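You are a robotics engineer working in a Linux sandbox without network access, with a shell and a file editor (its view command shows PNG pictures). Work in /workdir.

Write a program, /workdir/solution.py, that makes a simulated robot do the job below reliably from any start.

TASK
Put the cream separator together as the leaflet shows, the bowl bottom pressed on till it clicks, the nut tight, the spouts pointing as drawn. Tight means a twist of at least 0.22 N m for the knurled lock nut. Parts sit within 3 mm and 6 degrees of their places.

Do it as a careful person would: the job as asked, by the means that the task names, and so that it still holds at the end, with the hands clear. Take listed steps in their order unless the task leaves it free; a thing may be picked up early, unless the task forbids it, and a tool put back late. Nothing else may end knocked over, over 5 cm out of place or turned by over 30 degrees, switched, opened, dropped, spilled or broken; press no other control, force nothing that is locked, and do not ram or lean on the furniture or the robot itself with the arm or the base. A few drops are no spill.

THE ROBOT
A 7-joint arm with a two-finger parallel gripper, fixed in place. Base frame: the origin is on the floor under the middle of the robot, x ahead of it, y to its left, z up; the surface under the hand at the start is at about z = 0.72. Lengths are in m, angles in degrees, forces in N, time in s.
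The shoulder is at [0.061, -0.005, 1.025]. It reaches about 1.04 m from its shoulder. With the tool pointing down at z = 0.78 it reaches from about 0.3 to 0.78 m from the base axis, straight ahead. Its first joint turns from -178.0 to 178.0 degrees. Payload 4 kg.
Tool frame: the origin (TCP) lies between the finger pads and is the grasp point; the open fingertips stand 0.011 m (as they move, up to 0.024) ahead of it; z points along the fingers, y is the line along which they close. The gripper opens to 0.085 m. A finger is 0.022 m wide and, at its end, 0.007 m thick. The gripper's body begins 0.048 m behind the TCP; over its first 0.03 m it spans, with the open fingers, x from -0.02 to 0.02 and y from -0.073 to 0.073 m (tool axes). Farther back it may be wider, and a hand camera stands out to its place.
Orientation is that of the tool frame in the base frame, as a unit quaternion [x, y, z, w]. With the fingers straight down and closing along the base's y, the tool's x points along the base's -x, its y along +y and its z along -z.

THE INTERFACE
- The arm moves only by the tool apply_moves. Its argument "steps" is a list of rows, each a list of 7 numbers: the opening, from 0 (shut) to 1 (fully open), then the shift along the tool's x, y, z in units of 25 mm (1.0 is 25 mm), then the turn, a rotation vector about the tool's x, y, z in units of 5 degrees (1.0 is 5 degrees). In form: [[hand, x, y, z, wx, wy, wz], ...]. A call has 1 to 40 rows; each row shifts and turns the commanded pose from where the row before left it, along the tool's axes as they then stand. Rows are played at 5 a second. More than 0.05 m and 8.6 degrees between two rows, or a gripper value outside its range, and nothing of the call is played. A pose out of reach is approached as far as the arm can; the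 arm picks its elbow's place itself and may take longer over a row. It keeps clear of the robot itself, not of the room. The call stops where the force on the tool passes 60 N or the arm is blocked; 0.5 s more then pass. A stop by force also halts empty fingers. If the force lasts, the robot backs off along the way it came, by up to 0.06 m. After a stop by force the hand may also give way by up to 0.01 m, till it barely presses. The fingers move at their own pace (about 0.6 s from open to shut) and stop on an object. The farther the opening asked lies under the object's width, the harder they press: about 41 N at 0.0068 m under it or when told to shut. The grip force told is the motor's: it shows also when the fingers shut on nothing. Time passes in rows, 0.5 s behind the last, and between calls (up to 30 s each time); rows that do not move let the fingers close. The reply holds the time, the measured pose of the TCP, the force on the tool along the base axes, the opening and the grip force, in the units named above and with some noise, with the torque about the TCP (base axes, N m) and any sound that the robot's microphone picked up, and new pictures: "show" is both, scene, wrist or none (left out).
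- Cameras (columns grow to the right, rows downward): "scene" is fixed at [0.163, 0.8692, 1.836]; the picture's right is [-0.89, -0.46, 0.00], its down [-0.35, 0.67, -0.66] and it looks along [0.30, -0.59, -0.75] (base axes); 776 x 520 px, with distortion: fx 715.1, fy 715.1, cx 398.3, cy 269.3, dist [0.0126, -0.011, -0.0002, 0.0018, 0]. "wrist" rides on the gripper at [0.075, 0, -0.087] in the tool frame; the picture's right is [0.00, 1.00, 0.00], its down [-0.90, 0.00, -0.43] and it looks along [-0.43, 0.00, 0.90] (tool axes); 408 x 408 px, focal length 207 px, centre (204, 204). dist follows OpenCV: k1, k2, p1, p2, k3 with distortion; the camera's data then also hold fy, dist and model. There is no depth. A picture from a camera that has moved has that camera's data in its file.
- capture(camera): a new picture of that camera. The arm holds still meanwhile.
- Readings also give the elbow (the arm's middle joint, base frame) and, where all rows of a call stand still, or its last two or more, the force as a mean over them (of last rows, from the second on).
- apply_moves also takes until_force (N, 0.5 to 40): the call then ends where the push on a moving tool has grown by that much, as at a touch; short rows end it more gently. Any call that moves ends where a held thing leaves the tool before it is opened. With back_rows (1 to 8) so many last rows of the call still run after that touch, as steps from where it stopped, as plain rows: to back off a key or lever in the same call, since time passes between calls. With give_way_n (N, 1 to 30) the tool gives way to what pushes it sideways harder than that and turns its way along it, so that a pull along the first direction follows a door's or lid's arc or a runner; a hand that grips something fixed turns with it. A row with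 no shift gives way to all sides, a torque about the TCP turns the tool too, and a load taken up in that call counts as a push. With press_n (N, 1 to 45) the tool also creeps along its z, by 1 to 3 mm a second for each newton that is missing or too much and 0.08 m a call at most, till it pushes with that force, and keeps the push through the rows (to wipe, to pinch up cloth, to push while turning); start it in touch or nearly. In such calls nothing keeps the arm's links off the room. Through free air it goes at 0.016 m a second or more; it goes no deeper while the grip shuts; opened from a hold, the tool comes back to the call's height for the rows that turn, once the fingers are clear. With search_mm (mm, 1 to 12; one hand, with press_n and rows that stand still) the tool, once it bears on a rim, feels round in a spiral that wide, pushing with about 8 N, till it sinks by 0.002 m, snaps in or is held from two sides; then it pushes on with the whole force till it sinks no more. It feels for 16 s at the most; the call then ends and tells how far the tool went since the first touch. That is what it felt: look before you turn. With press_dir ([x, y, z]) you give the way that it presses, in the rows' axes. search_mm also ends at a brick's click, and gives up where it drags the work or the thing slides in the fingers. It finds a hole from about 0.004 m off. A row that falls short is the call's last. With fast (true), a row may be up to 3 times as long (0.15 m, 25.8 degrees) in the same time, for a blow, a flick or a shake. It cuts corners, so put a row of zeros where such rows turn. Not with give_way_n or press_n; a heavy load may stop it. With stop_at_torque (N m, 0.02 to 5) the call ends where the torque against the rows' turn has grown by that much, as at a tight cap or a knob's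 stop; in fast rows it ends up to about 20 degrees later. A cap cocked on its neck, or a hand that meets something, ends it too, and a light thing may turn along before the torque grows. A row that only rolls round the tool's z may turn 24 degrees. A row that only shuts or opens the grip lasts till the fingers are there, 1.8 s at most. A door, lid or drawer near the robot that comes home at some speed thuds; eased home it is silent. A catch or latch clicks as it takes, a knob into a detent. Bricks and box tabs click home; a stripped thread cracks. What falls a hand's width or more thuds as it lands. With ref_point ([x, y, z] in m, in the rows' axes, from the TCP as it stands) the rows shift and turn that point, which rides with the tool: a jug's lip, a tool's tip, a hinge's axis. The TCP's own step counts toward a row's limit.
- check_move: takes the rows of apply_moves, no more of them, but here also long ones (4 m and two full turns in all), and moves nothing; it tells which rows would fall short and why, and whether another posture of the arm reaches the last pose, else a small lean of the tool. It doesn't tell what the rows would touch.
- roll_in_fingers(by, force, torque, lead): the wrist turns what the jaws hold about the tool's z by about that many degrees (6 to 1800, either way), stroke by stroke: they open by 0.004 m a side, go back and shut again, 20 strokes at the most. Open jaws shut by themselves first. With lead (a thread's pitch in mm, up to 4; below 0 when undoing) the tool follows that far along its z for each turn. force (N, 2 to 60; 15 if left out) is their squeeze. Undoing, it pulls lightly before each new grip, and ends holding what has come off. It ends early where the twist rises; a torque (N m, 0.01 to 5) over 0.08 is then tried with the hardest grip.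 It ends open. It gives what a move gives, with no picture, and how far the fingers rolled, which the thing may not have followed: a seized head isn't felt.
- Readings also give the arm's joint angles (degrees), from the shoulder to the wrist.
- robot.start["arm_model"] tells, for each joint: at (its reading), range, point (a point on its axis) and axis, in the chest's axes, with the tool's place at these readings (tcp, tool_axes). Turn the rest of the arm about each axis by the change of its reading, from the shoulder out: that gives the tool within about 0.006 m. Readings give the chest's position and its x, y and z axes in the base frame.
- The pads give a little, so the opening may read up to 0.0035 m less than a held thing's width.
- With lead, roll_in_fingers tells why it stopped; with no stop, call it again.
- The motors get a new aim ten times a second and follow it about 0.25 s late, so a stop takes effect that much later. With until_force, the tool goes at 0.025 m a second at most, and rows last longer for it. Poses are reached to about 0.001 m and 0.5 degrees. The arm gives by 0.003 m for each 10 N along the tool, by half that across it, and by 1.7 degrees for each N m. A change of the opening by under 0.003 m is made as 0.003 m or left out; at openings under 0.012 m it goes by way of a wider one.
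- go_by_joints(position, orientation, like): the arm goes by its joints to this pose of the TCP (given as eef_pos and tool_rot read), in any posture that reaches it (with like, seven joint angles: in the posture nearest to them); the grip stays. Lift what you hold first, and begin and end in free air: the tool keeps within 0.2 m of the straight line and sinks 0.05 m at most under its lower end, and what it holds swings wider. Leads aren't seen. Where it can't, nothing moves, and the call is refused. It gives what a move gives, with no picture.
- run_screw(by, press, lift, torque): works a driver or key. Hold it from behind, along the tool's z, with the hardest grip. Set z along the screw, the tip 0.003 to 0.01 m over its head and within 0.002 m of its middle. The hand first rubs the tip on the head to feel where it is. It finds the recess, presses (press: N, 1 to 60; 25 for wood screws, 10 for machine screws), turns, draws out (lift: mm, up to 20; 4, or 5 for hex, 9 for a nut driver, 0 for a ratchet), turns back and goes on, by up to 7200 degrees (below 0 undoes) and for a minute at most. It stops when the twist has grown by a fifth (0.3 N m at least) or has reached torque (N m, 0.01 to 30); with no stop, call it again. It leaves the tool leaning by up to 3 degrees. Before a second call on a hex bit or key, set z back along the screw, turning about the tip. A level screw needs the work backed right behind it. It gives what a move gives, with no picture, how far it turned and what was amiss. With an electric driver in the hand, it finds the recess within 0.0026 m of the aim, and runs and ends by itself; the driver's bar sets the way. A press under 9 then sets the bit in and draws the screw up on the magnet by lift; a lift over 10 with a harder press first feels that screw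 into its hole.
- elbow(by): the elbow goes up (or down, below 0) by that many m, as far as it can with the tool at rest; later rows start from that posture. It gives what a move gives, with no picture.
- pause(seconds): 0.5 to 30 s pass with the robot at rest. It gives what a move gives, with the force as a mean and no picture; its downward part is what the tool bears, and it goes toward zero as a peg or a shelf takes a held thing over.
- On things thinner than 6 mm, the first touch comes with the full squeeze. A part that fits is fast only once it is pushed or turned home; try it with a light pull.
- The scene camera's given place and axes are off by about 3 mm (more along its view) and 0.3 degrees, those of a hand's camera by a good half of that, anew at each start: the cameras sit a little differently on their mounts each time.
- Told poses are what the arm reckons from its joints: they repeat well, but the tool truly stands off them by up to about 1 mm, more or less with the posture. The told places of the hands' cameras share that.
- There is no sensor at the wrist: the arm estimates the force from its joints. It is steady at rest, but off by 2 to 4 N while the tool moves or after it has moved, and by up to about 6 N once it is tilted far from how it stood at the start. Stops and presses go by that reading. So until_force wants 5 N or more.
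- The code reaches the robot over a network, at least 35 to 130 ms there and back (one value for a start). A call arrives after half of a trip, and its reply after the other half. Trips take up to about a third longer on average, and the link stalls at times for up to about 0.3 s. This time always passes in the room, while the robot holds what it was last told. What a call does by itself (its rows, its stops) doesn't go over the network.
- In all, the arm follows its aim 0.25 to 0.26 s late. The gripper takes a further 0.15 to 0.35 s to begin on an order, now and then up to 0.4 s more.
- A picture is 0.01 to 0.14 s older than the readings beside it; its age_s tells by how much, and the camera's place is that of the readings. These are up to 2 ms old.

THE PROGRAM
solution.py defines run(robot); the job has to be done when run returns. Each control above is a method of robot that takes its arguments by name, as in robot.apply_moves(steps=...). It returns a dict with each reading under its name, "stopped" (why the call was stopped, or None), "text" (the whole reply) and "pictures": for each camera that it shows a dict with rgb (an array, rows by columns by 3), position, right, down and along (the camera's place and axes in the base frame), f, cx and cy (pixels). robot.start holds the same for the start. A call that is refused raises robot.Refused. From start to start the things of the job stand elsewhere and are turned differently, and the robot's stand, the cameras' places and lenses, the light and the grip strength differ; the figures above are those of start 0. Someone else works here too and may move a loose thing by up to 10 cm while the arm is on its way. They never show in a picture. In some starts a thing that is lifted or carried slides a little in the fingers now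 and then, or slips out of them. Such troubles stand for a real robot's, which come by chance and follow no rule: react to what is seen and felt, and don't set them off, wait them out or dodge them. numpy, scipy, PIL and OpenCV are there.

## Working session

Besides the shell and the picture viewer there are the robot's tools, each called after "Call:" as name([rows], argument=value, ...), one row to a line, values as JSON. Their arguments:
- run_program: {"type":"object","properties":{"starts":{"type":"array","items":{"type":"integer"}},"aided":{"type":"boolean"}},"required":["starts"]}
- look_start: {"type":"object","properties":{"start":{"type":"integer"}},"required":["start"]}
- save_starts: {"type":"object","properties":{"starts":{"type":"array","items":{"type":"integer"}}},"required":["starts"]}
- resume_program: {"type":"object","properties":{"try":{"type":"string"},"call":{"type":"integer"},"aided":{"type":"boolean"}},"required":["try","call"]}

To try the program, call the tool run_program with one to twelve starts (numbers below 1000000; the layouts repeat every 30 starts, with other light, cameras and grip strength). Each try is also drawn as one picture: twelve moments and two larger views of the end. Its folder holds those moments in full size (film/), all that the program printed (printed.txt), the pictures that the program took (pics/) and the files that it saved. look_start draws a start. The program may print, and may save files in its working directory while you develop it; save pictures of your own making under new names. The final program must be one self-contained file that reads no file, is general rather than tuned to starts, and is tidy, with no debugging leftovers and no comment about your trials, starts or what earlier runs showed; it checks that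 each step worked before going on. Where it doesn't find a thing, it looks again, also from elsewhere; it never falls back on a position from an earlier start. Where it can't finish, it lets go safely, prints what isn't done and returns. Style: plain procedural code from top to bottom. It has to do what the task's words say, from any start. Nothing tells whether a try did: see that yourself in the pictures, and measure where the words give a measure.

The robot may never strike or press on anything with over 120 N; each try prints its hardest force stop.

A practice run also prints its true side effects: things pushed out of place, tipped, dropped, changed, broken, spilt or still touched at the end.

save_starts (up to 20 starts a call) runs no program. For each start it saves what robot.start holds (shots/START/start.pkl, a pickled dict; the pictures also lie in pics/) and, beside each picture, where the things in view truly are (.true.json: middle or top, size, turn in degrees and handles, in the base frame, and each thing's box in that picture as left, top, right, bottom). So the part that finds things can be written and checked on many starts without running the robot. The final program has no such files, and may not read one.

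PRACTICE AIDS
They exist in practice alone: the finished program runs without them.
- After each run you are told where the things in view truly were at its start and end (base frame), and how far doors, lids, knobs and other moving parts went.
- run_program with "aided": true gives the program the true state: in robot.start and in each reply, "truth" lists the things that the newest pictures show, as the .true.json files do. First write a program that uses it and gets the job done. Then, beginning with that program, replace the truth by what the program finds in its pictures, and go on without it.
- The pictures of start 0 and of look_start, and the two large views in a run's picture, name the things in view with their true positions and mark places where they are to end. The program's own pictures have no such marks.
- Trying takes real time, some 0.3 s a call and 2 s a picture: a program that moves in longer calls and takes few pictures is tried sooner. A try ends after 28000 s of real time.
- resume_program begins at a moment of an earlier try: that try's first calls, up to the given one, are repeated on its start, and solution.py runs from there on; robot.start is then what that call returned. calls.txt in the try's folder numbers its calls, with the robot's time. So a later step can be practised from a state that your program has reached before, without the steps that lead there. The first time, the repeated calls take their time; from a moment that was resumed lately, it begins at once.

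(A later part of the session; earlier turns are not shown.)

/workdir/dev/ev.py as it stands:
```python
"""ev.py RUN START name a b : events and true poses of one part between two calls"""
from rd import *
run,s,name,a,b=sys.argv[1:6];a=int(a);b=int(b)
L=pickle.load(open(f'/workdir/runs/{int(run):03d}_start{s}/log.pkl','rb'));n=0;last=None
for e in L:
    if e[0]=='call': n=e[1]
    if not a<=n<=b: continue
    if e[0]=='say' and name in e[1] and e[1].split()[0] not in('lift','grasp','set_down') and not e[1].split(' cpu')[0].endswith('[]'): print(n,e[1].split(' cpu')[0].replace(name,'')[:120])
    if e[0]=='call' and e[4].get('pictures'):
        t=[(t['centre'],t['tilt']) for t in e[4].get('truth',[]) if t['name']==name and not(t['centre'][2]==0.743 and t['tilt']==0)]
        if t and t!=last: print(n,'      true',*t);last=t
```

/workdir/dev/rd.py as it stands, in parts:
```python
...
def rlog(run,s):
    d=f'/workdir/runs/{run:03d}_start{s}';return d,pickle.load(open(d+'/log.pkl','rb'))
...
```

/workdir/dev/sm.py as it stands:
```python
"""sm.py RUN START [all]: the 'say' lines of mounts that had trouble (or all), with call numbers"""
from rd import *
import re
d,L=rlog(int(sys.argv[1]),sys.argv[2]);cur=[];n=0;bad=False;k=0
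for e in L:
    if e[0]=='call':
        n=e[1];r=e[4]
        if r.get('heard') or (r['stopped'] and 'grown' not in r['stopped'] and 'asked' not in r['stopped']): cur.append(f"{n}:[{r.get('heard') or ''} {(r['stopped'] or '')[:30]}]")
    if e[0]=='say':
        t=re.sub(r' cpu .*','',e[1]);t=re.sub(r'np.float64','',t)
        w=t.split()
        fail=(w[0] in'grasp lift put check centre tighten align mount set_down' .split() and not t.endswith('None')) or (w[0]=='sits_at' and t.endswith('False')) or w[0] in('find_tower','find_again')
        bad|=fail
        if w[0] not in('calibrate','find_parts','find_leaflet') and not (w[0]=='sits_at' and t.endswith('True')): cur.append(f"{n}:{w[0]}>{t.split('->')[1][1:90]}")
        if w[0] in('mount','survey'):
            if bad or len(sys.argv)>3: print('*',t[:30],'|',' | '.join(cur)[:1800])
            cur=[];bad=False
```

```bash
cd /workdir/dev; cat hook.py | head -70; python3 sm.py 43 3 | tail -20 | cut -c1-200
```

```text
# ---- development logging ----
import pickle as _pk, time as _tm
_L=[];_N=[0];_T={}
def _f(f): return f"({f[0,3]*1000:.1f},{f[1,3]*1000:.1f},{f[2,3]*1000:.1f})l{lean(f):.1f}h{heading(f):.0f}"
def _say(*a): _L.append(('say',' '.join(str(x) for x in a)))
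def _slim(r): return {k:({c:{a:b for a,b in p.items() if a!='rgb'} for c,p in v.items()} if k=='pictures' and v else v) for k,v in r.items()}
_call=call
def call(control,**a):
    r=_call(control,**a);_N[0]+=1
    _L.append(('call',_N[0],control,a,_slim(r)))
    return r
_mv=make_view
def make_view(*a,**k): return dict(_mv(*a,**k),n=_N[0])
_fit=fit
def fit(name,guess,views,*a,**k):
    r=_fit(name,guess,views,*a,**k)
    if not _T.get('quiet'): _L.append(('fit',name,guess,[v.get('n') for v in views],a,k,r[0],r[1],STATE['mount']))
    return r
def _wrap(n,quiet=False,res=lambda r:r,always=False):
    f=globals()[n]
    def g(*a,**k):
        q=_T.get('quiet');_T['quiet']=quiet or q
        nm=a[0]['name'] if a and isinstance(a[0],dict) and 'name' in a[0] else a[0] if a and isinstance(a[0],str) else ''
        if not quiet: _L.append(('enter',n,nm,_N[0],_pk.dumps({x:y for x,y in STATE.items() if x not in('robot','reading','survey','search')})))
        t=_tm.process_time();r=f(*a,**k);_T['quiet']=q
        if not q or always: _say(n,nm,'->',res(r),f'cpu {_tm.process_time()-t:.1f}')
        if n in('mount','survey'): _pk.dump(_L,open('log.pkl','wb'))
        return r
    globals()[n]=g
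for _n in 'survey unhook grasp lift put set_down check tighten align centre find_again find_tower sits_at make_room take_off mount'.split(): _wrap(_n)
_wrap('calibrate',True);_wrap('find_parts',True,lambda r:[None if f is None else _f(f) for f in r]);_wrap('find_leaflet',True,_f)
_wrap('plan_grip',True,lambda r:None if r[0] is None else f"w{r[0]['width']} d{r[0]['depth']} "+_f(r[1]@DOWN))
_wrap('plan_setting_down',True,lambda r:r and (round(float(r[0]),1),_f(r[1])))
_wrap('turned_to_mark',True,lambda r:(_f(r[0]),round(heading(r[0]),1),round(r[1],2)))
_wrap('candidates',True,lambda r:[(round(float(m),2),_f(f)) for m,f in sorted(r,key=lambda c:-c[0])[:3]])
_sa=step_aside
def step_aside():
    a=tool();r=_sa()
    if apart(a,tool())>0.005: _say('aside ->',_f(a@DOWN),_f(tool()@DOWN),r);print('stepped aside')
    return r
_run=run
def run(robot):
    _L.append(('call',0,'start',{},_slim(robot.start)))
    try: _run(robot)
    finally: _pk.dump(_L,open('log.pkl','wb'))
* mount bowl bottom -> None | 18:plan_grip>w15.4 d12 (0.0,0.0,46.5)l0.0h-170 | 21:plan_grip>w15.4 d12 (-0.0,-0.0,46.5)l0.0h-170 | 23:grasp>it is not where it was | 23:put>it is not where it was | 33:c
* mount cone disc -> None | 192:plan_grip>w50 d8 (0.3,0.2,13.9)l0.0h-150 | 196:plan_grip>w50 d8 (0.0,0.0,13.9)l0.0h-150 | 201:grasp>None | 204:lift>None | 213:put>None | 216:sits_at>False | 226:check>
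* mount cone disc -> None | 226:plan_grip>w50 d8 (-0.0,0.0,13.9)l0.0h-60 | 228:plan_grip>w50 d8 (-0.0,0.0,13.9)l0.0h-60 | 233:grasp>None | 236:lift>None | 245:put>None | 248:sits_at>False | 258:check>
* mount cone disc -> None | 258:plan_grip>w50 d8 (0.1,0.0,13.9)l0.0h-150 | 260:plan_grip>w50 d8 (0.0,0.0,13.9)l0.0h-150 | 265:grasp>None | 268:lift>None | 277:put>None | 280:sits_at>False | 290:check>
* mount float -> None | 474:turned_to_mark>('(529.1,64.2,798.3)l0.3h90', (89.9), (0.69)) | 476:turned_to_mark>('(530.5,64.4,868.1)l0.6h-180', (-179.6), (0.79)) | 476:plan_grip>w56 d6 (-0.0,-0.0,22.7)l
* mount milk tank -> None | 514:turned_to_mark>('(529.1,64.2,798.3)l0.3h90', (89.8), (0.69)) | 516:turned_to_mark>('(530.0,64.6,868.1)l0.7h-180', (-179.6), (0.79)) | 516:plan_grip>w5 d12 (50.1,59.8,82
```

```bash
cd /workdir/dev; python3 sm.py 43 3 | tail -1 | tr '|' '\n' | cut -c1-170 | head -50; python3 ev.py 43 3 "milk tank" 520 600 | tail -15 | cut -c1-200
```

```text
* mount milk tank -> None 
 514:turned_to_mark>('(529.1,64.2,798.3)l0.3h90', (89.8), (0.69)) 
 516:turned_to_mark>('(530.0,64.6,868.1)l0.7h-180', (-179.6), (0.79)) 
 516:plan_grip>w5 d12 (50.1,59.8,82.5)l0.0h140 
 519:plan_grip>w5 d12 (50.2,59.7,82.5)l0.0h140 
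 524:grasp>None 
 527:lift>None 
 531:dropped>(485.3,110.3,955.4)l0.2h-142 0.19 
 532:[thud ] 
 533:put>dropped (practice) 
 544:sits_at>False 
 544:candidates>[] 
 544:candidates>[(0.48, '(584.7,19.3,989.0)l83.8h3')] 
 544:find_again>True 
 544:plan_grip>w5 d12 (-78.4,-4.7,80.1)l20.0h-80 
 545:grasp>there is no room for the hand 
 545:put>there is no room for the hand 
 555:sits_at>False 
 555:candidates>[] 
 555:candidates>[] 
 567:candidates>[] 
 567:candidates>[(0.48, '(591.3,-139.8,826.2)l112.3h-2'), (0.48, '(585.0,-139.7,826.0)l112.4h-2'), (0.38, 
 567:find_again>True 
 567:plan_grip>w5 d12 (78.0,-12.4,75.3)l45.0h-90 
 572:plan_grip>None 
 572:grasp>there is no way to grip it 
 572:put>there is no way to grip it 
 573:make_room>None 
 582:candidates>[(0.28, '(532.1,63.7,890.3)l0.2h0')] 
 590:candidates>[(0.25, '(531.9,63.7,890.4)l0.7h-0')] 
 590:find_tower>False 
 598:candidates>[] 
 598:candidates>[(0.65, '(602.4,-228.2,808.8)l94.9h-2'), (0.64, '(536.1,-154.5,828.9)l100.4h-2'), (0.63,  
 598:find_again>True 
 598:plan_grip>None 
 598:grasp>there is no way to grip it 
 598:put>there is no way to grip it 
 599:make_room>None 
 607:candidates>[(0.28, '(532.2,63.9,889.9)l0.1h-0')] 
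 615:candidates>[(0.26, '(532.1,63.8,890.1)l0.2h0')] 
 615:find_tower>False 
 623:candidates>[(0.27, '(596.7,-294.0,770.0)l65.0h5')] 
 623:candidates>[(0.75, '(559.7,-181.8,791.4)l82.6h3'), (0.71, '(521.4,-180.4,789.6)l82.5h3'), (0.7, '(54 
 623:find_again>True 
 623:plan_grip>w5 d12 (76.1,19.1,80.8)l15.0h-70 
 627:grasp>it is not where it was 
 627:put>it is n
544 find_again  -> True
544 plan_grip  -> w5 d12 (-78.4,-4.7,80.1)l20.0h-80
545 put  -> there is no room for the hand
555 sits_at  -> False
567 candidates  -> [(0.48, '(591.3,-139.8,826.2)l112.3h-2'), (0.48, '(585.0,-139.7,826.0)l112.4h-2'), (0.38, '(541.7,-140.7,
567 find_again  -> True
567 plan_grip  -> w5 d12 (78.0,-12.4,75.3)l45.0h-90
572 plan_grip  -> None
572 put  -> there is no way to grip it
573 make_room  -> None
598 candidates  -> [(0.65, '(602.4,-228.2,808.8)l94.9h-2'), (0.64, '(536.1,-154.5,828.9)l100.4h-2'), (0.63, '(603.0,-212.2,8
598 find_again  -> True
598 plan_grip  -> None
598 put  -> there is no way to grip it
599 make_room  -> None
```

```bash
cd /workdir/dev; cat ev.py; ls /workdir/runs/043_start3 /workdir/runs/043_start3/film | head -40; python3 - <<'P'
from rd import *
d,L=rlog(43,3)
for e in L:
    if e[0]=='call' and e[1]>530 and e[4].get('truth'):
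        t=[x for x in e[4]['truth'] if 'tank' in x.get('name','')]
        if t and e[1]%4==0: print(e[1],{k:v for k,v in t[0].items() if k not in('name','box')})
P
```

```text
"""ev.py RUN START name a b : events and true poses of one part between two calls"""
from rd import *
run,s,name,a,b=sys.argv[1:6];a=int(a);b=int(b)
L=pickle.load(open(f'/workdir/runs/{int(run):03d}_start{s}/log.pkl','rb'));n=0;last=None
for e in L:
    if e[0]=='call': n=e[1]
    if not a<=n<=b: continue
    if e[0]=='say' and name in e[1] and e[1].split()[0] not in('lift','grasp','set_down') and not e[1].split(' cpu')[0].endswith('[]'): print(n,e[1].split(' cpu')[0].replace(name,'')[:120])
    if e[0]=='call' and e[4].get('pictures'):
        t=[(t['centre'],t['tilt']) for t in e[4].get('truth',[]) if t['name']==name and not(t['centre'][2]==0.743 and t['tilt']==0)]
        if t and t!=last: print(n,'      true',*t);last=t
/workdir/runs/043_start3:
calls.txt
film
film.png
log.pkl
pics
printed.txt
solution.py

/workdir/runs/043_start3/film:
00_0s.png
01_67s.png
02_121s.png
03_171s.png
04_250s.png
05_348s.png
06_481s.png
07_661s.png
08_1006s.png
09_1175s.png
10_1374s.png
11_1555s.png
532 {'centre': [0.47, 0.155, 0.794], 'size': [0.159, 0.159, 0.082], 'yaw': -119.0, 'tilt': 60, 'foot_top_z': [0.681, 0.906]}
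536 {'centre': [0.47, 0.155, 0.794], 'size': [0.159, 0.159, 0.082], 'yaw': -119.0, 'tilt': 60, 'foot_top_z': [0.681, 0.906]}
540 {'centre': [0.47, 0.155, 0.794], 'size': [0.159, 0.159, 0.082], 'yaw': -119.0, 'tilt': 60, 'foot_top_z': [0.681, 0.906]}
544 {'centre': [0.47, 0.155, 0.794], 'size': [0.159, 0.159, 0.082], 'yaw': -119.0, 'tilt': 60, 'foot_top_z': [0.681, 0.906]}
548 {'centre': [0.47, 0.155, 0.794], 'size': [0.159, 0.159, 0.082], 'yaw': -119.0, 'tilt': 60, 'foot_top_z': [0.681, 0.906]}
552 {'centre': [0.47, 0.155, 0.794], 'size': [0.159, 0.159, 0.082], 'yaw': -119.0, 'tilt': 60, 'foot_top_z': [0.681, 0.906]}
556 {'centre': [0.47, 0.155, 0.794], 'size': [0.159, 0.159, 0.082], 'yaw': -119.0, 'tilt': 60, 'foot_top_z': [0.681, 0.906]}
560 {'centre': [0.47, 0.155, 0.794], 'size': [0.159, 0.159, 0.082], 'yaw': -119.0, 'tilt': 60, 'foot_top_z': [0.681, 0.906]}
564 {'centre': [0.47, 0.155, 0.794], 'size': [0.159, 0.159, 0.082], 'yaw': -119.0, 'tilt': 60, 'foot_top_z': [0.681, 0.906]}
568 {'centre': [0.47, 0.155, 0.794], 'size': [0.159, 0.159, 0.082], 'yaw': -119.0, 'tilt': 60, 'foot_top_z': [0.681, 0.906]}
572 {'centre': [0.47, 0.155, 0.794], 'size': [0.159, 0.159, 0.082], 'yaw': -119.0, 'tilt': 60, 'foot_top_z': [0.681, 0.906]}
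576 {'centre': [0.47, 0.155, 0.794], 'size': [0.159, 0.159, 0.082], 'yaw': -119.0, 'tilt': 60, 'foot_top_z': [0.681, 0.906]}
580 {'centre': [0.47, 0.155, 0.794], 'size': [0.159, 0.159, 0.082], 'yaw': -119.0, 'tilt': 60, 'foot_top_z': [0.681, 0.906]}
584 {'centre': [0.47, 0.155, 0.794], 'size': [0.159, 0.159, 0.082], 'yaw': -119.0, 'tilt': 60, 'foot_top_z': [0.681, 0.906]}
588 {'centre': [0.47, 0.155, 0.794], 'size': [0.159, 0.159, 0.082], 'yaw': -119.0, 'tilt': 60, 'foot_top_z': [0.681, 0.906]}
592 {'centre': [0.47, 0.155, 0.794], 'size': [0.159, 0.159, 0.082], 'yaw': -119.0, 'tilt': 60, 'foot_top_z': [0.681, 0.906]}
596 {'centre': [0.47, 0.155, 0.794], 'size': [0.159, 0.159, 0.082], 'yaw': -119.0, 'tilt': 60, 'foot_top_z': [0.681, 0.906]}
600 {'centre': [0.47, 0.155, 0.794], 'size': [0.159, 0.159, 0.082], 'yaw': -119.0, 'tilt': 60, 'foot_top_z': [0.681, 0.906]}
604 {'centre': [0.47, 0.155, 0.794], 'size': [0.159, 0.159, 0.082], 'yaw': -119.0, 'tilt': 60, 'foot_top_z': [0.681, 0.906]}
608 {'centre': [0.47, 0.155, 0.794], 'size': [0.159, 0.159, 0.082], 'yaw': -119.0, 'tilt': 60, 'foot_top_z': [0.681, 0.906]}
612 {'centre': [0.47, 0.155, 0.794], 'size': [0.159, 0.159, 0.082], 'yaw': -119.0, 'tilt': 60, 'foot_top_z': [0.681, 0.906]}
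616 {'centre': [0.47, 0.155, 0.794], 'size': [0.159, 0.159, 0.082], 'yaw': -119.0, 'tilt': 60, 'foot_top_z': [0.681, 0.906]}
620 {'centre': [0.47, 0.155, 0.794], 'size': [0.159, 0.159, 0.082], 'yaw': -119.0, 'tilt': 60, 'foot_top_z': [0.681, 0.906]}
624 {'centre': [0.47, 0.155, 0.794], 'size': [0.159, 0.159, 0.082], 'yaw': -119.0, 'tilt': 60, 'foot_top_z': [0.681, 0.906]}
628 {'centre': [0.47, 0.155, 0.794], 'size': [0.159, 0.159, 0.082], 'yaw': -119.0, 'tilt': 60, 'foot_top_z': [0.681, 0.906]}
632 {'centre': [0.47, 0.155, 0.794], 'size': [0.159, 0.159, 0.082], 'yaw': -119.0, 'tilt': 60, 'foot_top_z': [0.681, 0.906]}
636 {'centre': [0.47, 0.155, 0.794], 'size': [0.159, 0.159, 0.082], 'yaw': -119.0, 'tilt': 60, 'foot_top_z': [0.681, 0.906]}
640 {'centre': [0.47, 0.155, 0.794], 'size': [0.159, 0.159, 0.082], 'yaw': -119.0, 'tilt': 60, 'foot_top_z': [0.681, 0.906]}
644 {'centre': [0.47, 0.155, 0.794], 'size': [0.159, 0.159, 0.082], 'yaw': -119.0, 'tilt': 60, 'foot_top_z': [0.681, 0.906]}
648 {'centre': [0.47, 0.155, 0.794], 'size': [0.159, 0.159, 0.082], 'yaw': -119.0, 'tilt': 60, 'foot_top_z': [0.681, 0.906]}
652 {'centre': [0.47, 0.155, 0.794], 'size': [0.159, 0.159, 0.082], 'yaw': -119.0, 'tilt': 60, 'foot_top_z': [0.681, 0.906]}
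656 {'centre': [0.47, 0.155, 0.794], 'size': [0.159, 0.159, 0.082], 'yaw': -119.0, 'tilt': 60, 'foot_top_z': [0.681, 0.906]}
660 {'centre': [0.47, 0.155, 0.794], 'size': [0.159, 0.159, 0.082], 'yaw': -119.0, 'tilt': 60, 'foot_top_z': [0.681, 0.906]}
664 {'centre': [0.47, 0.155, 0.794], 'size': [0.159, 0.159, 0.082], 'yaw': -119.0, 'tilt': 60, 'foot_top_z': [0.681, 0.906]}
668 {'centre': [0.47, 0.155, 0.794], 'size': [0.159, 0.159, 0.082], 'yaw': -119.0, 'tilt': 60, 'foot_top_z': [0.681, 0.906]}
672 {'centre': [0.47, 0.155, 0.794], 'size': [0.159, 0.159, 0.082], 'yaw': -119.0, 'tilt': 60, 'foot_top_z': [0.681, 0.906]}
676 {'centre': [0.47, 0.155, 0.794], 'size': [0.159, 0.159, 0.082], 'yaw': -119.0, 'tilt': 60, 'foot_top_z': [0.681, 0.906]}
680 {'centre': [0.47, 0.155, 0.794], 'size': [0.159, 0.159, 0.082], 'yaw': -119.0, 'tilt': 60, 'foot_top_z': [0.681, 0.906]}
684 {'centre': [0.47, 0.155, 0.794], 'size': [0.159, 0.159, 0.082], 'yaw': -119.0, 'tilt': 60, 'foot_top_z': [0.681, 0.906]}
688 {'centre': [0.47, 0.155, 0.794], 'size': [0.159, 0.159, 0.082], 'yaw': -119.0, 'tilt': 60, 'foot_top_z': [0.681, 0.906]}
692 {'centre': [0.47, 0.155, 0.794], 'size': [0.159, 0.159, 0.082], 'yaw': -119.0, 'tilt': 60, 'foot_top_z': [0.681, 0.906]}
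696 {'centre': [0.47, 0.155, 0.794], 'size': [0.159, 0.159, 0.082], 'yaw': -119.0, 'tilt': 60, 'foot_top_z': [0.681, 0.906]}
700 {'centre': [0.47, 0.155, 0.794], 'size': [0.159, 0.159, 0.082], 'yaw': -119.0, 'tilt': 60, 'foot_top_z': [0.681, 0.906]}
704 {'centre': [0.47, 0.155, 0.794], 'size': [0.159, 0.159, 0.082], 'yaw': -119.0, 'tilt': 60, 'foot_top_z': [0.681, 0.906]}
708 {'centre': [0.47, 0.155, 0.794], 'size': [0.159, 0.159, 0.082], 'yaw': -119.0, 'tilt': 60, 'foot_top_z': [0.681, 0.906]}
712 {'centre': [0.47, 0.155, 0.794], 'size': [0.159, 0.159, 0.082], 'yaw': -119.0, 'tilt': 60, 'foot_top_z': [0.681, 0.906]}
```

```bash
cd /workdir/dev; cat pv.py | head -20; python3 pv.py 43 3 1 4 536 539 541 544 559 562 564 567; cat src/d_vision.py
```

```text
"""pv.py RUN START scale cols n1 n2 ... [crop=x0,y0,x1,y1]: montage of the wrist pictures of these calls"""
from rd import *
a=[x for x in sys.argv[1:] if '=' not in x];o=dict(x.split('=') for x in sys.argv[1:] if '=' in x)
d,L=rlog(int(a[0]),a[1]);W,R=views_of(d,L)
ns=[int(x) for x in a[4:]] or [e[1] for e in L if e[0]=="call" and e[4].get("pictures") and e[2]!="start"]
ims=[np.uint8(255*W[n]['rgb'][:,:,::-1]**0.8) for n in ns]
mont(ims,'m1.png',int(a[3]),float(a[2]),[int(x) for x in o['crop'].split(',')] if 'crop' in o else None,ns)
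def prepare_parts():
    """Adds to each part its size, a raster of its cross-section and points along its edges."""
    for name, part in PARTS.items():
        solid = np.array(part["solid"], float)
        part["bulk"] = BULK.get(name, [(0, solid[:, 0].max(), 0, solid[:, 1].max())])
        part["radius"], part["height"] = solid.max(0) * MM
        raster = np.zeros((300, 200), np.uint8)
        cv2.fillPoly(raster, [np.int32(np.round(solid * 2 + [0, 4]))], 1)
        part["raster"] = cv2.erode(raster, np.ones((3, 3), np.uint8)) > 0
        points, along = [], []
        for radius, height in part["rims"]:
            ring = circle(radius, height, int(np.clip(2.4 * radius, 16, 96)))
            points.append(ring)
            along.append(np.cross(UP, ring) / radius)
        for a, b in np.array(part.get("lines", []), float):
            length = np.linalg.norm(b - a)
            points.append(np.linspace(a, b, int(np.clip(length / 3, 9, 30)))[1:-1])
            along.append(np.tile((b - a) / length, (len(points[-1]), 1)))
        part["edge"] = np.concatenate([np.full(len(p), i) for i, p in enumerate(points)])
        part["points"], part["along"] = np.vstack(points) * MM, np.vstack(along)


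def make_view(picture, tool=None, width=None):
    """A picture with its camera; a wrist picture also has the hand that hides part of it."""
    axes = np.array([picture["right"], picture["down"], picture["along"]], float).T
    rgb = np.asarray(picture["rgb"], np.float32) / 255
    tone = cv2.GaussianBlur(0.7 * np.arcsin(np.sqrt(0.04 + 0.92 * rgb)), (0, 0), 0.7)
    return dict(told=pose(picture["position"], Rotation.from_matrix(axes).as_matrix()), tool=tool, width=width,
                rgb=rgb, dx=cv2.Scharr(tone, -1, 1, 0) / 32, dy=cv2.Scharr(tone, -1, 0, 1) / 32,
                glare=cv2.erode(np.float32(rgb.min(2) > 0.96), np.ones((3, 3), np.uint8)),
                focal=np.array([picture["f"], picture.get("fy", picture["f"])]),
                centre=np.array([picture["cx"], picture["cy"]]) - 0.5, dist=picture.get("dist"))


def camera(view):
    return view["told"] if view["tool"] is None else view["told"] @ STATE["mount"]


def project(view, points):
    local = apply(inverse(camera(view)), points)
    xy = local[..., :2] / np.maximum(local[..., 2:], 0.01)
    if view["dist"] is not None:
        k1, k2, p1, p2, k3 = view["dist"]
        x, y = np.clip(xy[..., 0], -2, 2), np.clip(xy[..., 1], -2, 2)
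        r2 = x * x + y * y
        gain = 1 + r2 * (k1 + r2 * (k2 + r2 * k3))
        xy = np.stack([x * gain + 2 * p1 * x * y + p2 * (r2 + 2 * x * x),
                       y * gain + 2 * p2 * x * y + p1 * (r2 + 2 * y * y)], -1)
    return xy * view["focal"] + view["centre"]


def sample(image, pixels):
    return cv2.remap(image, pixels.astype(np.float32), None, cv2.INTER_LINEAR, borderMode=cv2.BORDER_REPLICATE)


def inside(name, points):
    """Which of these points, given in the part's frame, lie in its body."""
    column = np.minimum(np.hypot(points[..., 0], points[..., 1]) * 2000 + 0.5, 199).astype(int)
    row = np.clip(points[..., 2] * 2000 + 4.5, 0, 299).astype(int)
    return PARTS[name]["raster"][row, column]


def behind_part(name, frame, points, eye):
    """Which points the part, standing at this frame, hides from the eye."""
    part = PARTS[name]
    start = apply(inverse(frame), points)
    way = apply(inverse(frame), eye) - start
    way /= np.linalg.norm(way, axis=1, keepdims=True)
    nearest = ((UP * part["height"] / 2 - start) * way).sum(1)
    size = np.hypot(part["radius"], part["height"] / 2)
    first, last = np.maximum(nearest - size, 1.5 * MM), np.maximum(nearest + size, 1.5 * MM)
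    steps = first[:, None] + (last - first)[:, None] * np.linspace(0, 1, 48) ** 1.5
    return inside(name, start[:, None] + way[:, None] * steps[..., None]).any(1)


def behind_spout(name, frame, points, eye):
    """Which points the spout of such a part hides from the eye."""
    hidden = np.zeros(len(points), bool)
    way = (eye - points) / np.linalg.norm(eye - points, axis=1, keepdims=True)
    for offset, radius, low, high in PARTS[name]["bulk"][1:] if "spout" in name else []:
        centre = apply(frame, np.array([offset, 0, (low + high) / 2]) * MM) - points
        hidden |= ((centre * way).sum(1) > 0) & (np.linalg.norm(np.cross(centre, way), axis=1) < 1.2 * radius * MM)
    return hidden


def in_sight(view, points):
    """Which points lie in the picture and are not hidden by the gripper."""
    pixels = project(view, points)
    rows, columns = view["rgb"].shape[:2]
    free = (pixels > 3).all(1) & (pixels < [columns - 4, rows - 4]).all(1)
    if view["tool"] is None:
        return free
    eye = apply(inverse(view["tool"]), camera(view)[:3, 3])
    way = apply(inverse(view["tool"]), points) - eye + 1e-9
    for low, high in hand_boxes(view["width"]):
        a, b = (low - 1.2 * MM - eye) / way, (high + 1.2 * MM - eye) / way
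        free &= np.minimum(a, b).max(1) > np.minimum(np.maximum(a, b).min(1), 1)
    return free & (pixels[:, 1] < 0.8 * rows)


def visible_edges(name, frame, view, cover=(), lines_only=False):
    """Points on the part's edges and outline that this view shows, their directions and edge numbers."""
    part = PARTS[name]
    eye = camera(view)[:3, 3]
    x, y, _ = apply(inverse(frame), eye)
    points, along, edge = [part["points"]], [part["along"]], [part["edge"]]
    for number, (radius, low, high) in enumerate(part.get("walls", [])):
        if np.hypot(x, y) > 1.3 * radius * MM:
            heights = np.linspace(low, high, int((high - low) / 3) + 2)
            for side in (-1, 1):
                angle = np.arctan2(y, x) + side * np.arccos(radius * MM / np.hypot(x, y))
                points.append((np.outer(heights, UP) + radius * np.array([np.cos(angle), np.sin(angle), 0])) * MM)
                along.append(np.tile(UP, (len(heights), 1)))
                edge.append(np.full(len(heights), -1 - number))
    points, along, edge = np.vstack(points), np.vstack(along), np.concatenate(edge)
    world = apply(frame, points)
    free = in_sight(view, world) & (edge >= len(part["rims"]) if lines_only else True)
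    for other, place in [(name, frame), *cover]:
        if free.any():
            free[free] = ~behind_part(other, place, world[free], eye)
    for other, place in cover:
        free &= ~behind_spout(other, place, world, eye)
    return points[free], along[free], edge[free]


def edge_profiles(name, frame, view, offsets, cover, lines_only=False):
    """The edge strength across each visible edge point, and how the point moves with the part's pose."""
    points, along, edge = visible_edges(name, frame, view, cover, lines_only)
    if len(points) < 8:
        return None
    world = apply(frame, points)
    pixels = project(view, world)
    tangent = project(view, apply(frame, points + along * 1e-4)) - pixels
    tangent /= np.linalg.norm(tangent, axis=1, keepdims=True) + 1e-12
    normal = tangent[:, ::-1] * [1, -1]
    across = pixels[:, None] + normal[:, None] * offsets[:, None]
    dx, dy = sample(view["dx"], across), sample(view["dy"], across)
    crossing = np.linalg.norm(dx * normal[:, None, :1] + dy * normal[:, None, 1:], axis=2)
    running = np.linalg.norm(dx * tangent[:, None, :1] + dy * tangent[:, None, 1:], axis=2)
    slope = np.stack([((project(view, world + step) - pixels) * normal).sum(1) for step in np.eye(3) * 1e-4], 1) * 1e4
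    slope = np.c_[slope, np.cross(world - middle(name, frame), slope) @ frame[:3, :3]]
    return dict(edge=edge, crossing=crossing, strength=np.maximum(crossing - 1.5 * running, 0), slope=slope,
                weight=1 - 0.8 * sample(view["glare"], pixels[None])[0])


def moved(name, frame, change):
    """The part shifted along the base axes and turned about its own axes through its middle."""
    pivot = pose(UP * PARTS[name]["height"] / 2)
    return shifted(frame @ pivot @ pose(axes=rot(change[3:])) @ inverse(pivot), change[:3])


def nearest_edges(profile, offsets):
    """For each point the offset in pixels of the nearest edge, and the trust in it."""
    crossing = profile["crossing"]
    peak = np.zeros(crossing.shape, bool)
    peak[:, 1:-1] = (crossing[:, 1:-1] >= crossing[:, :-2]) & (crossing[:, 1:-1] > crossing[:, 2:])
    trust = peak * profile["strength"] / (profile["strength"] + FAINT)
    best = np.clip((trust * np.exp(-offsets ** 2 / 3)).argmax(1), 1, len(offsets) - 2)
    rows = np.arange(len(best))
    before, at, after = crossing[rows, best - 1], crossing[rows, best], crossing[rows, best + 1]
    between = np.clip(0.5 * (before - after) / np.minimum(before - 2 * at + after, -1e-9), -0.5, 0.5)
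    return offsets[best] + between * (offsets[1] - offsets[0]), trust[rows, best]


def fit(name, guess, views, shift=3, rise=2, tilt=2, spin=0, cover=()):
    """Fits the part to the views from a guess that is off by about so many mm and degrees.

    Gives the pose, the share of its visible edges that the pictures bear out, and that of its second rim alone.
    """
    spread = np.r_[np.array([shift, shift, rise]) * MM, np.radians([tilt, tilt, spin])] + 1e-6
    random = np.random.default_rng(0)
    frame, total = guess, np.zeros(6)
    for scale in (1.0, 0.3):
        offsets = np.arange(-14, 14.1, 0.5)
        profiles = [p for p in (edge_profiles(name, frame, view, offsets, cover) for view in views) if p]
        if not profiles:
            return guess, 0.0, 0.0
        strength = np.vstack([p["strength"] for p in profiles])
        slope = np.vstack([p["slope"] for p in profiles])
        keep = random.permutation(len(slope))[:500]
        strength, slope = strength[keep] / (strength[keep] + 2 * FAINT), slope[keep]
        mean, sigma = np.zeros(6), spread * scale
        for blur in (2.5, 2, 1.5, 1, 0.5)[0 if scale == 1 else 2:]:
            table = cv2.GaussianBlur(strength, (0, 1), blur * scale ** 0.5)
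            trials = mean + sigma * random.normal(size=(400, 6))
            trials[0] = mean
            index = np.clip(np.rint(trials @ slope.T * 2) + len(offsets) // 2, 0, len(offsets) - 1).astype(int)
            merit = table[np.arange(len(slope)), index].mean(1) - 0.004 * (((total + trials) / spread) ** 2).sum(1)
            best = trials[np.argsort(-merit)[:20]]
            mean, sigma = best[:6].mean(0), best.std(0) + 0.05 * spread * scale
        frame, total = moved(name, frame, mean), total + mean
    offsets = np.arange(-2.5, 2.6, 0.5)
    for _ in range(3):
        profiles = [p for p in (edge_profiles(name, frame, view, offsets, cover) for view in views) if p]
        if not profiles:
            return guess, 0.0, 0.0
        for profile in profiles:
            profile["miss"], profile["trust"] = nearest_edges(profile, offsets)
        slope, miss, trust = (np.concatenate([p[key] for p in profiles]) for key in ("slope", "miss", "trust"))
        change = np.zeros(6)
        for _ in range(4):
            weight = trust / (1 + ((miss - slope @ change) / 0.6) ** 2)
            change = np.linalg.solve(slope.T @ (slope * weight[:, None]) + np.diag(spread ** -2),
                                     slope.T @ (weight * miss) - total / spread ** 2)
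        frame, total = moved(name, frame, change), total + change
    weight, edge = (np.concatenate([p[key] for p in profiles]) for key in ("weight", "edge"))
    borne = trust * np.exp(-(miss - slope @ change) ** 2)
    return frame, np.average(borne, weights=weight), borne[edge == 1].sum() / (weight[edge == 1].sum() + 3)


def calibrate(views):
    """Finds how the wrist camera sits on its mount from where it sees the open finger pads."""
    mounts = np.array([inverse(view["tool"]) @ view["told"] for view in views])
    told = pose(mounts[:, :3, 3].mean(0), Rotation.from_matrix(mounts[:, :3, :3]).mean().as_matrix())
    in_tool = [dict(view, tool=None, told=told) for view in views]
    starts = [pose(told[:3, 2] * depth) for depth in (-0.005, 0, 0.005)]
    pads, score, _ = max((fit("finger pads", start, in_tool, 3, 3, 0) for start in starts), key=lambda f: f[1])
    STATE["eye"] = inverse(pads) @ told
    STATE["mount"] = inverse(told) @ STATE["eye"]
    return score
Traceback (most recent call last):
  File "/workdir/dev/pv.py", line 6, in <module>
    ims=[np.uint8(255*W[n]['rgb'][:,:,::-1]**0.8) for n in ns]
                      ~^^^
  File "/workdir/dev/rd.py", line 12, in __missing__
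    i=[e[1] for e in cs].index(n);r=cs[i][4];s[n]=make_view(dict(r['pictures']['wrist'],rgb=np.array(Image.open(fs[i]).convert('RGB'))),tl(r),r['width']);s[n]['n']=n;return s[n]
ValueError: 536 is not in list
```

View /workdir/dev/m1.png

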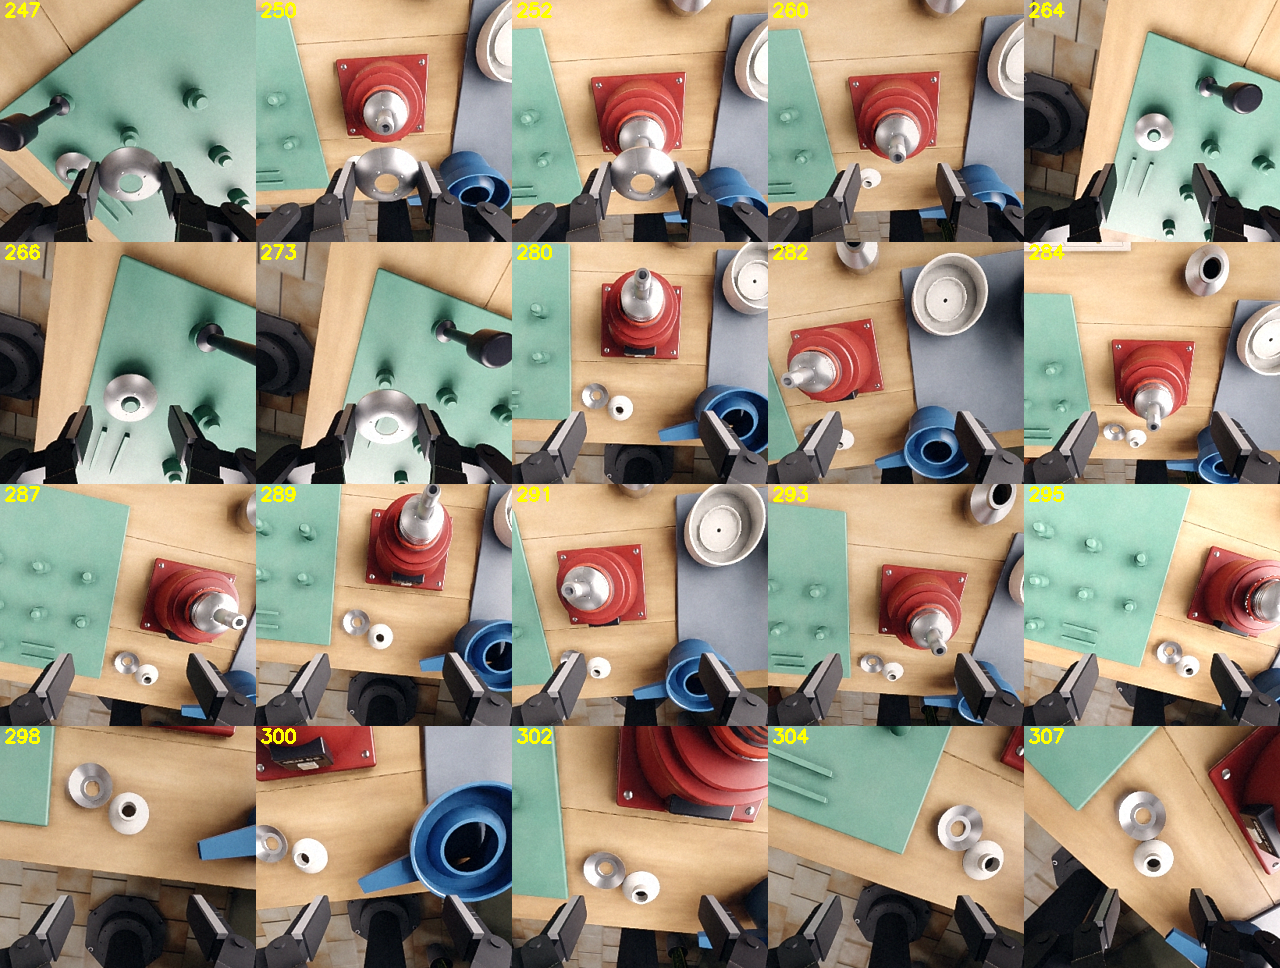

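```bash
cd /workdir/dev; python3 - <<'P'
from rd import *
d,L=rlog(43,3)
print([e[1] for e in L if e[0]=="call" and e[4].get("pictures") and 528<e[1]<630])
P
python3 pv.py 43 3 0.75 4 $(python3 - <<'P'
from rd import *
d,L=rlog(43,3)
print(*[e[1] for e in L if e[0]=="call" and e[4].get("pictures") and 533<e[1]<573][:12])
P
)
```

```text
[530, 538, 540, 542, 544, 549, 551, 553, 555, 557, 560, 564, 567, 572, 576, 578, 580, 582, 584, 586, 588, 590, 592, 594, 596, 598, 601, 603, 605, 607, 609, 611, 613, 615, 617, 619, 621, 623, 627]
```

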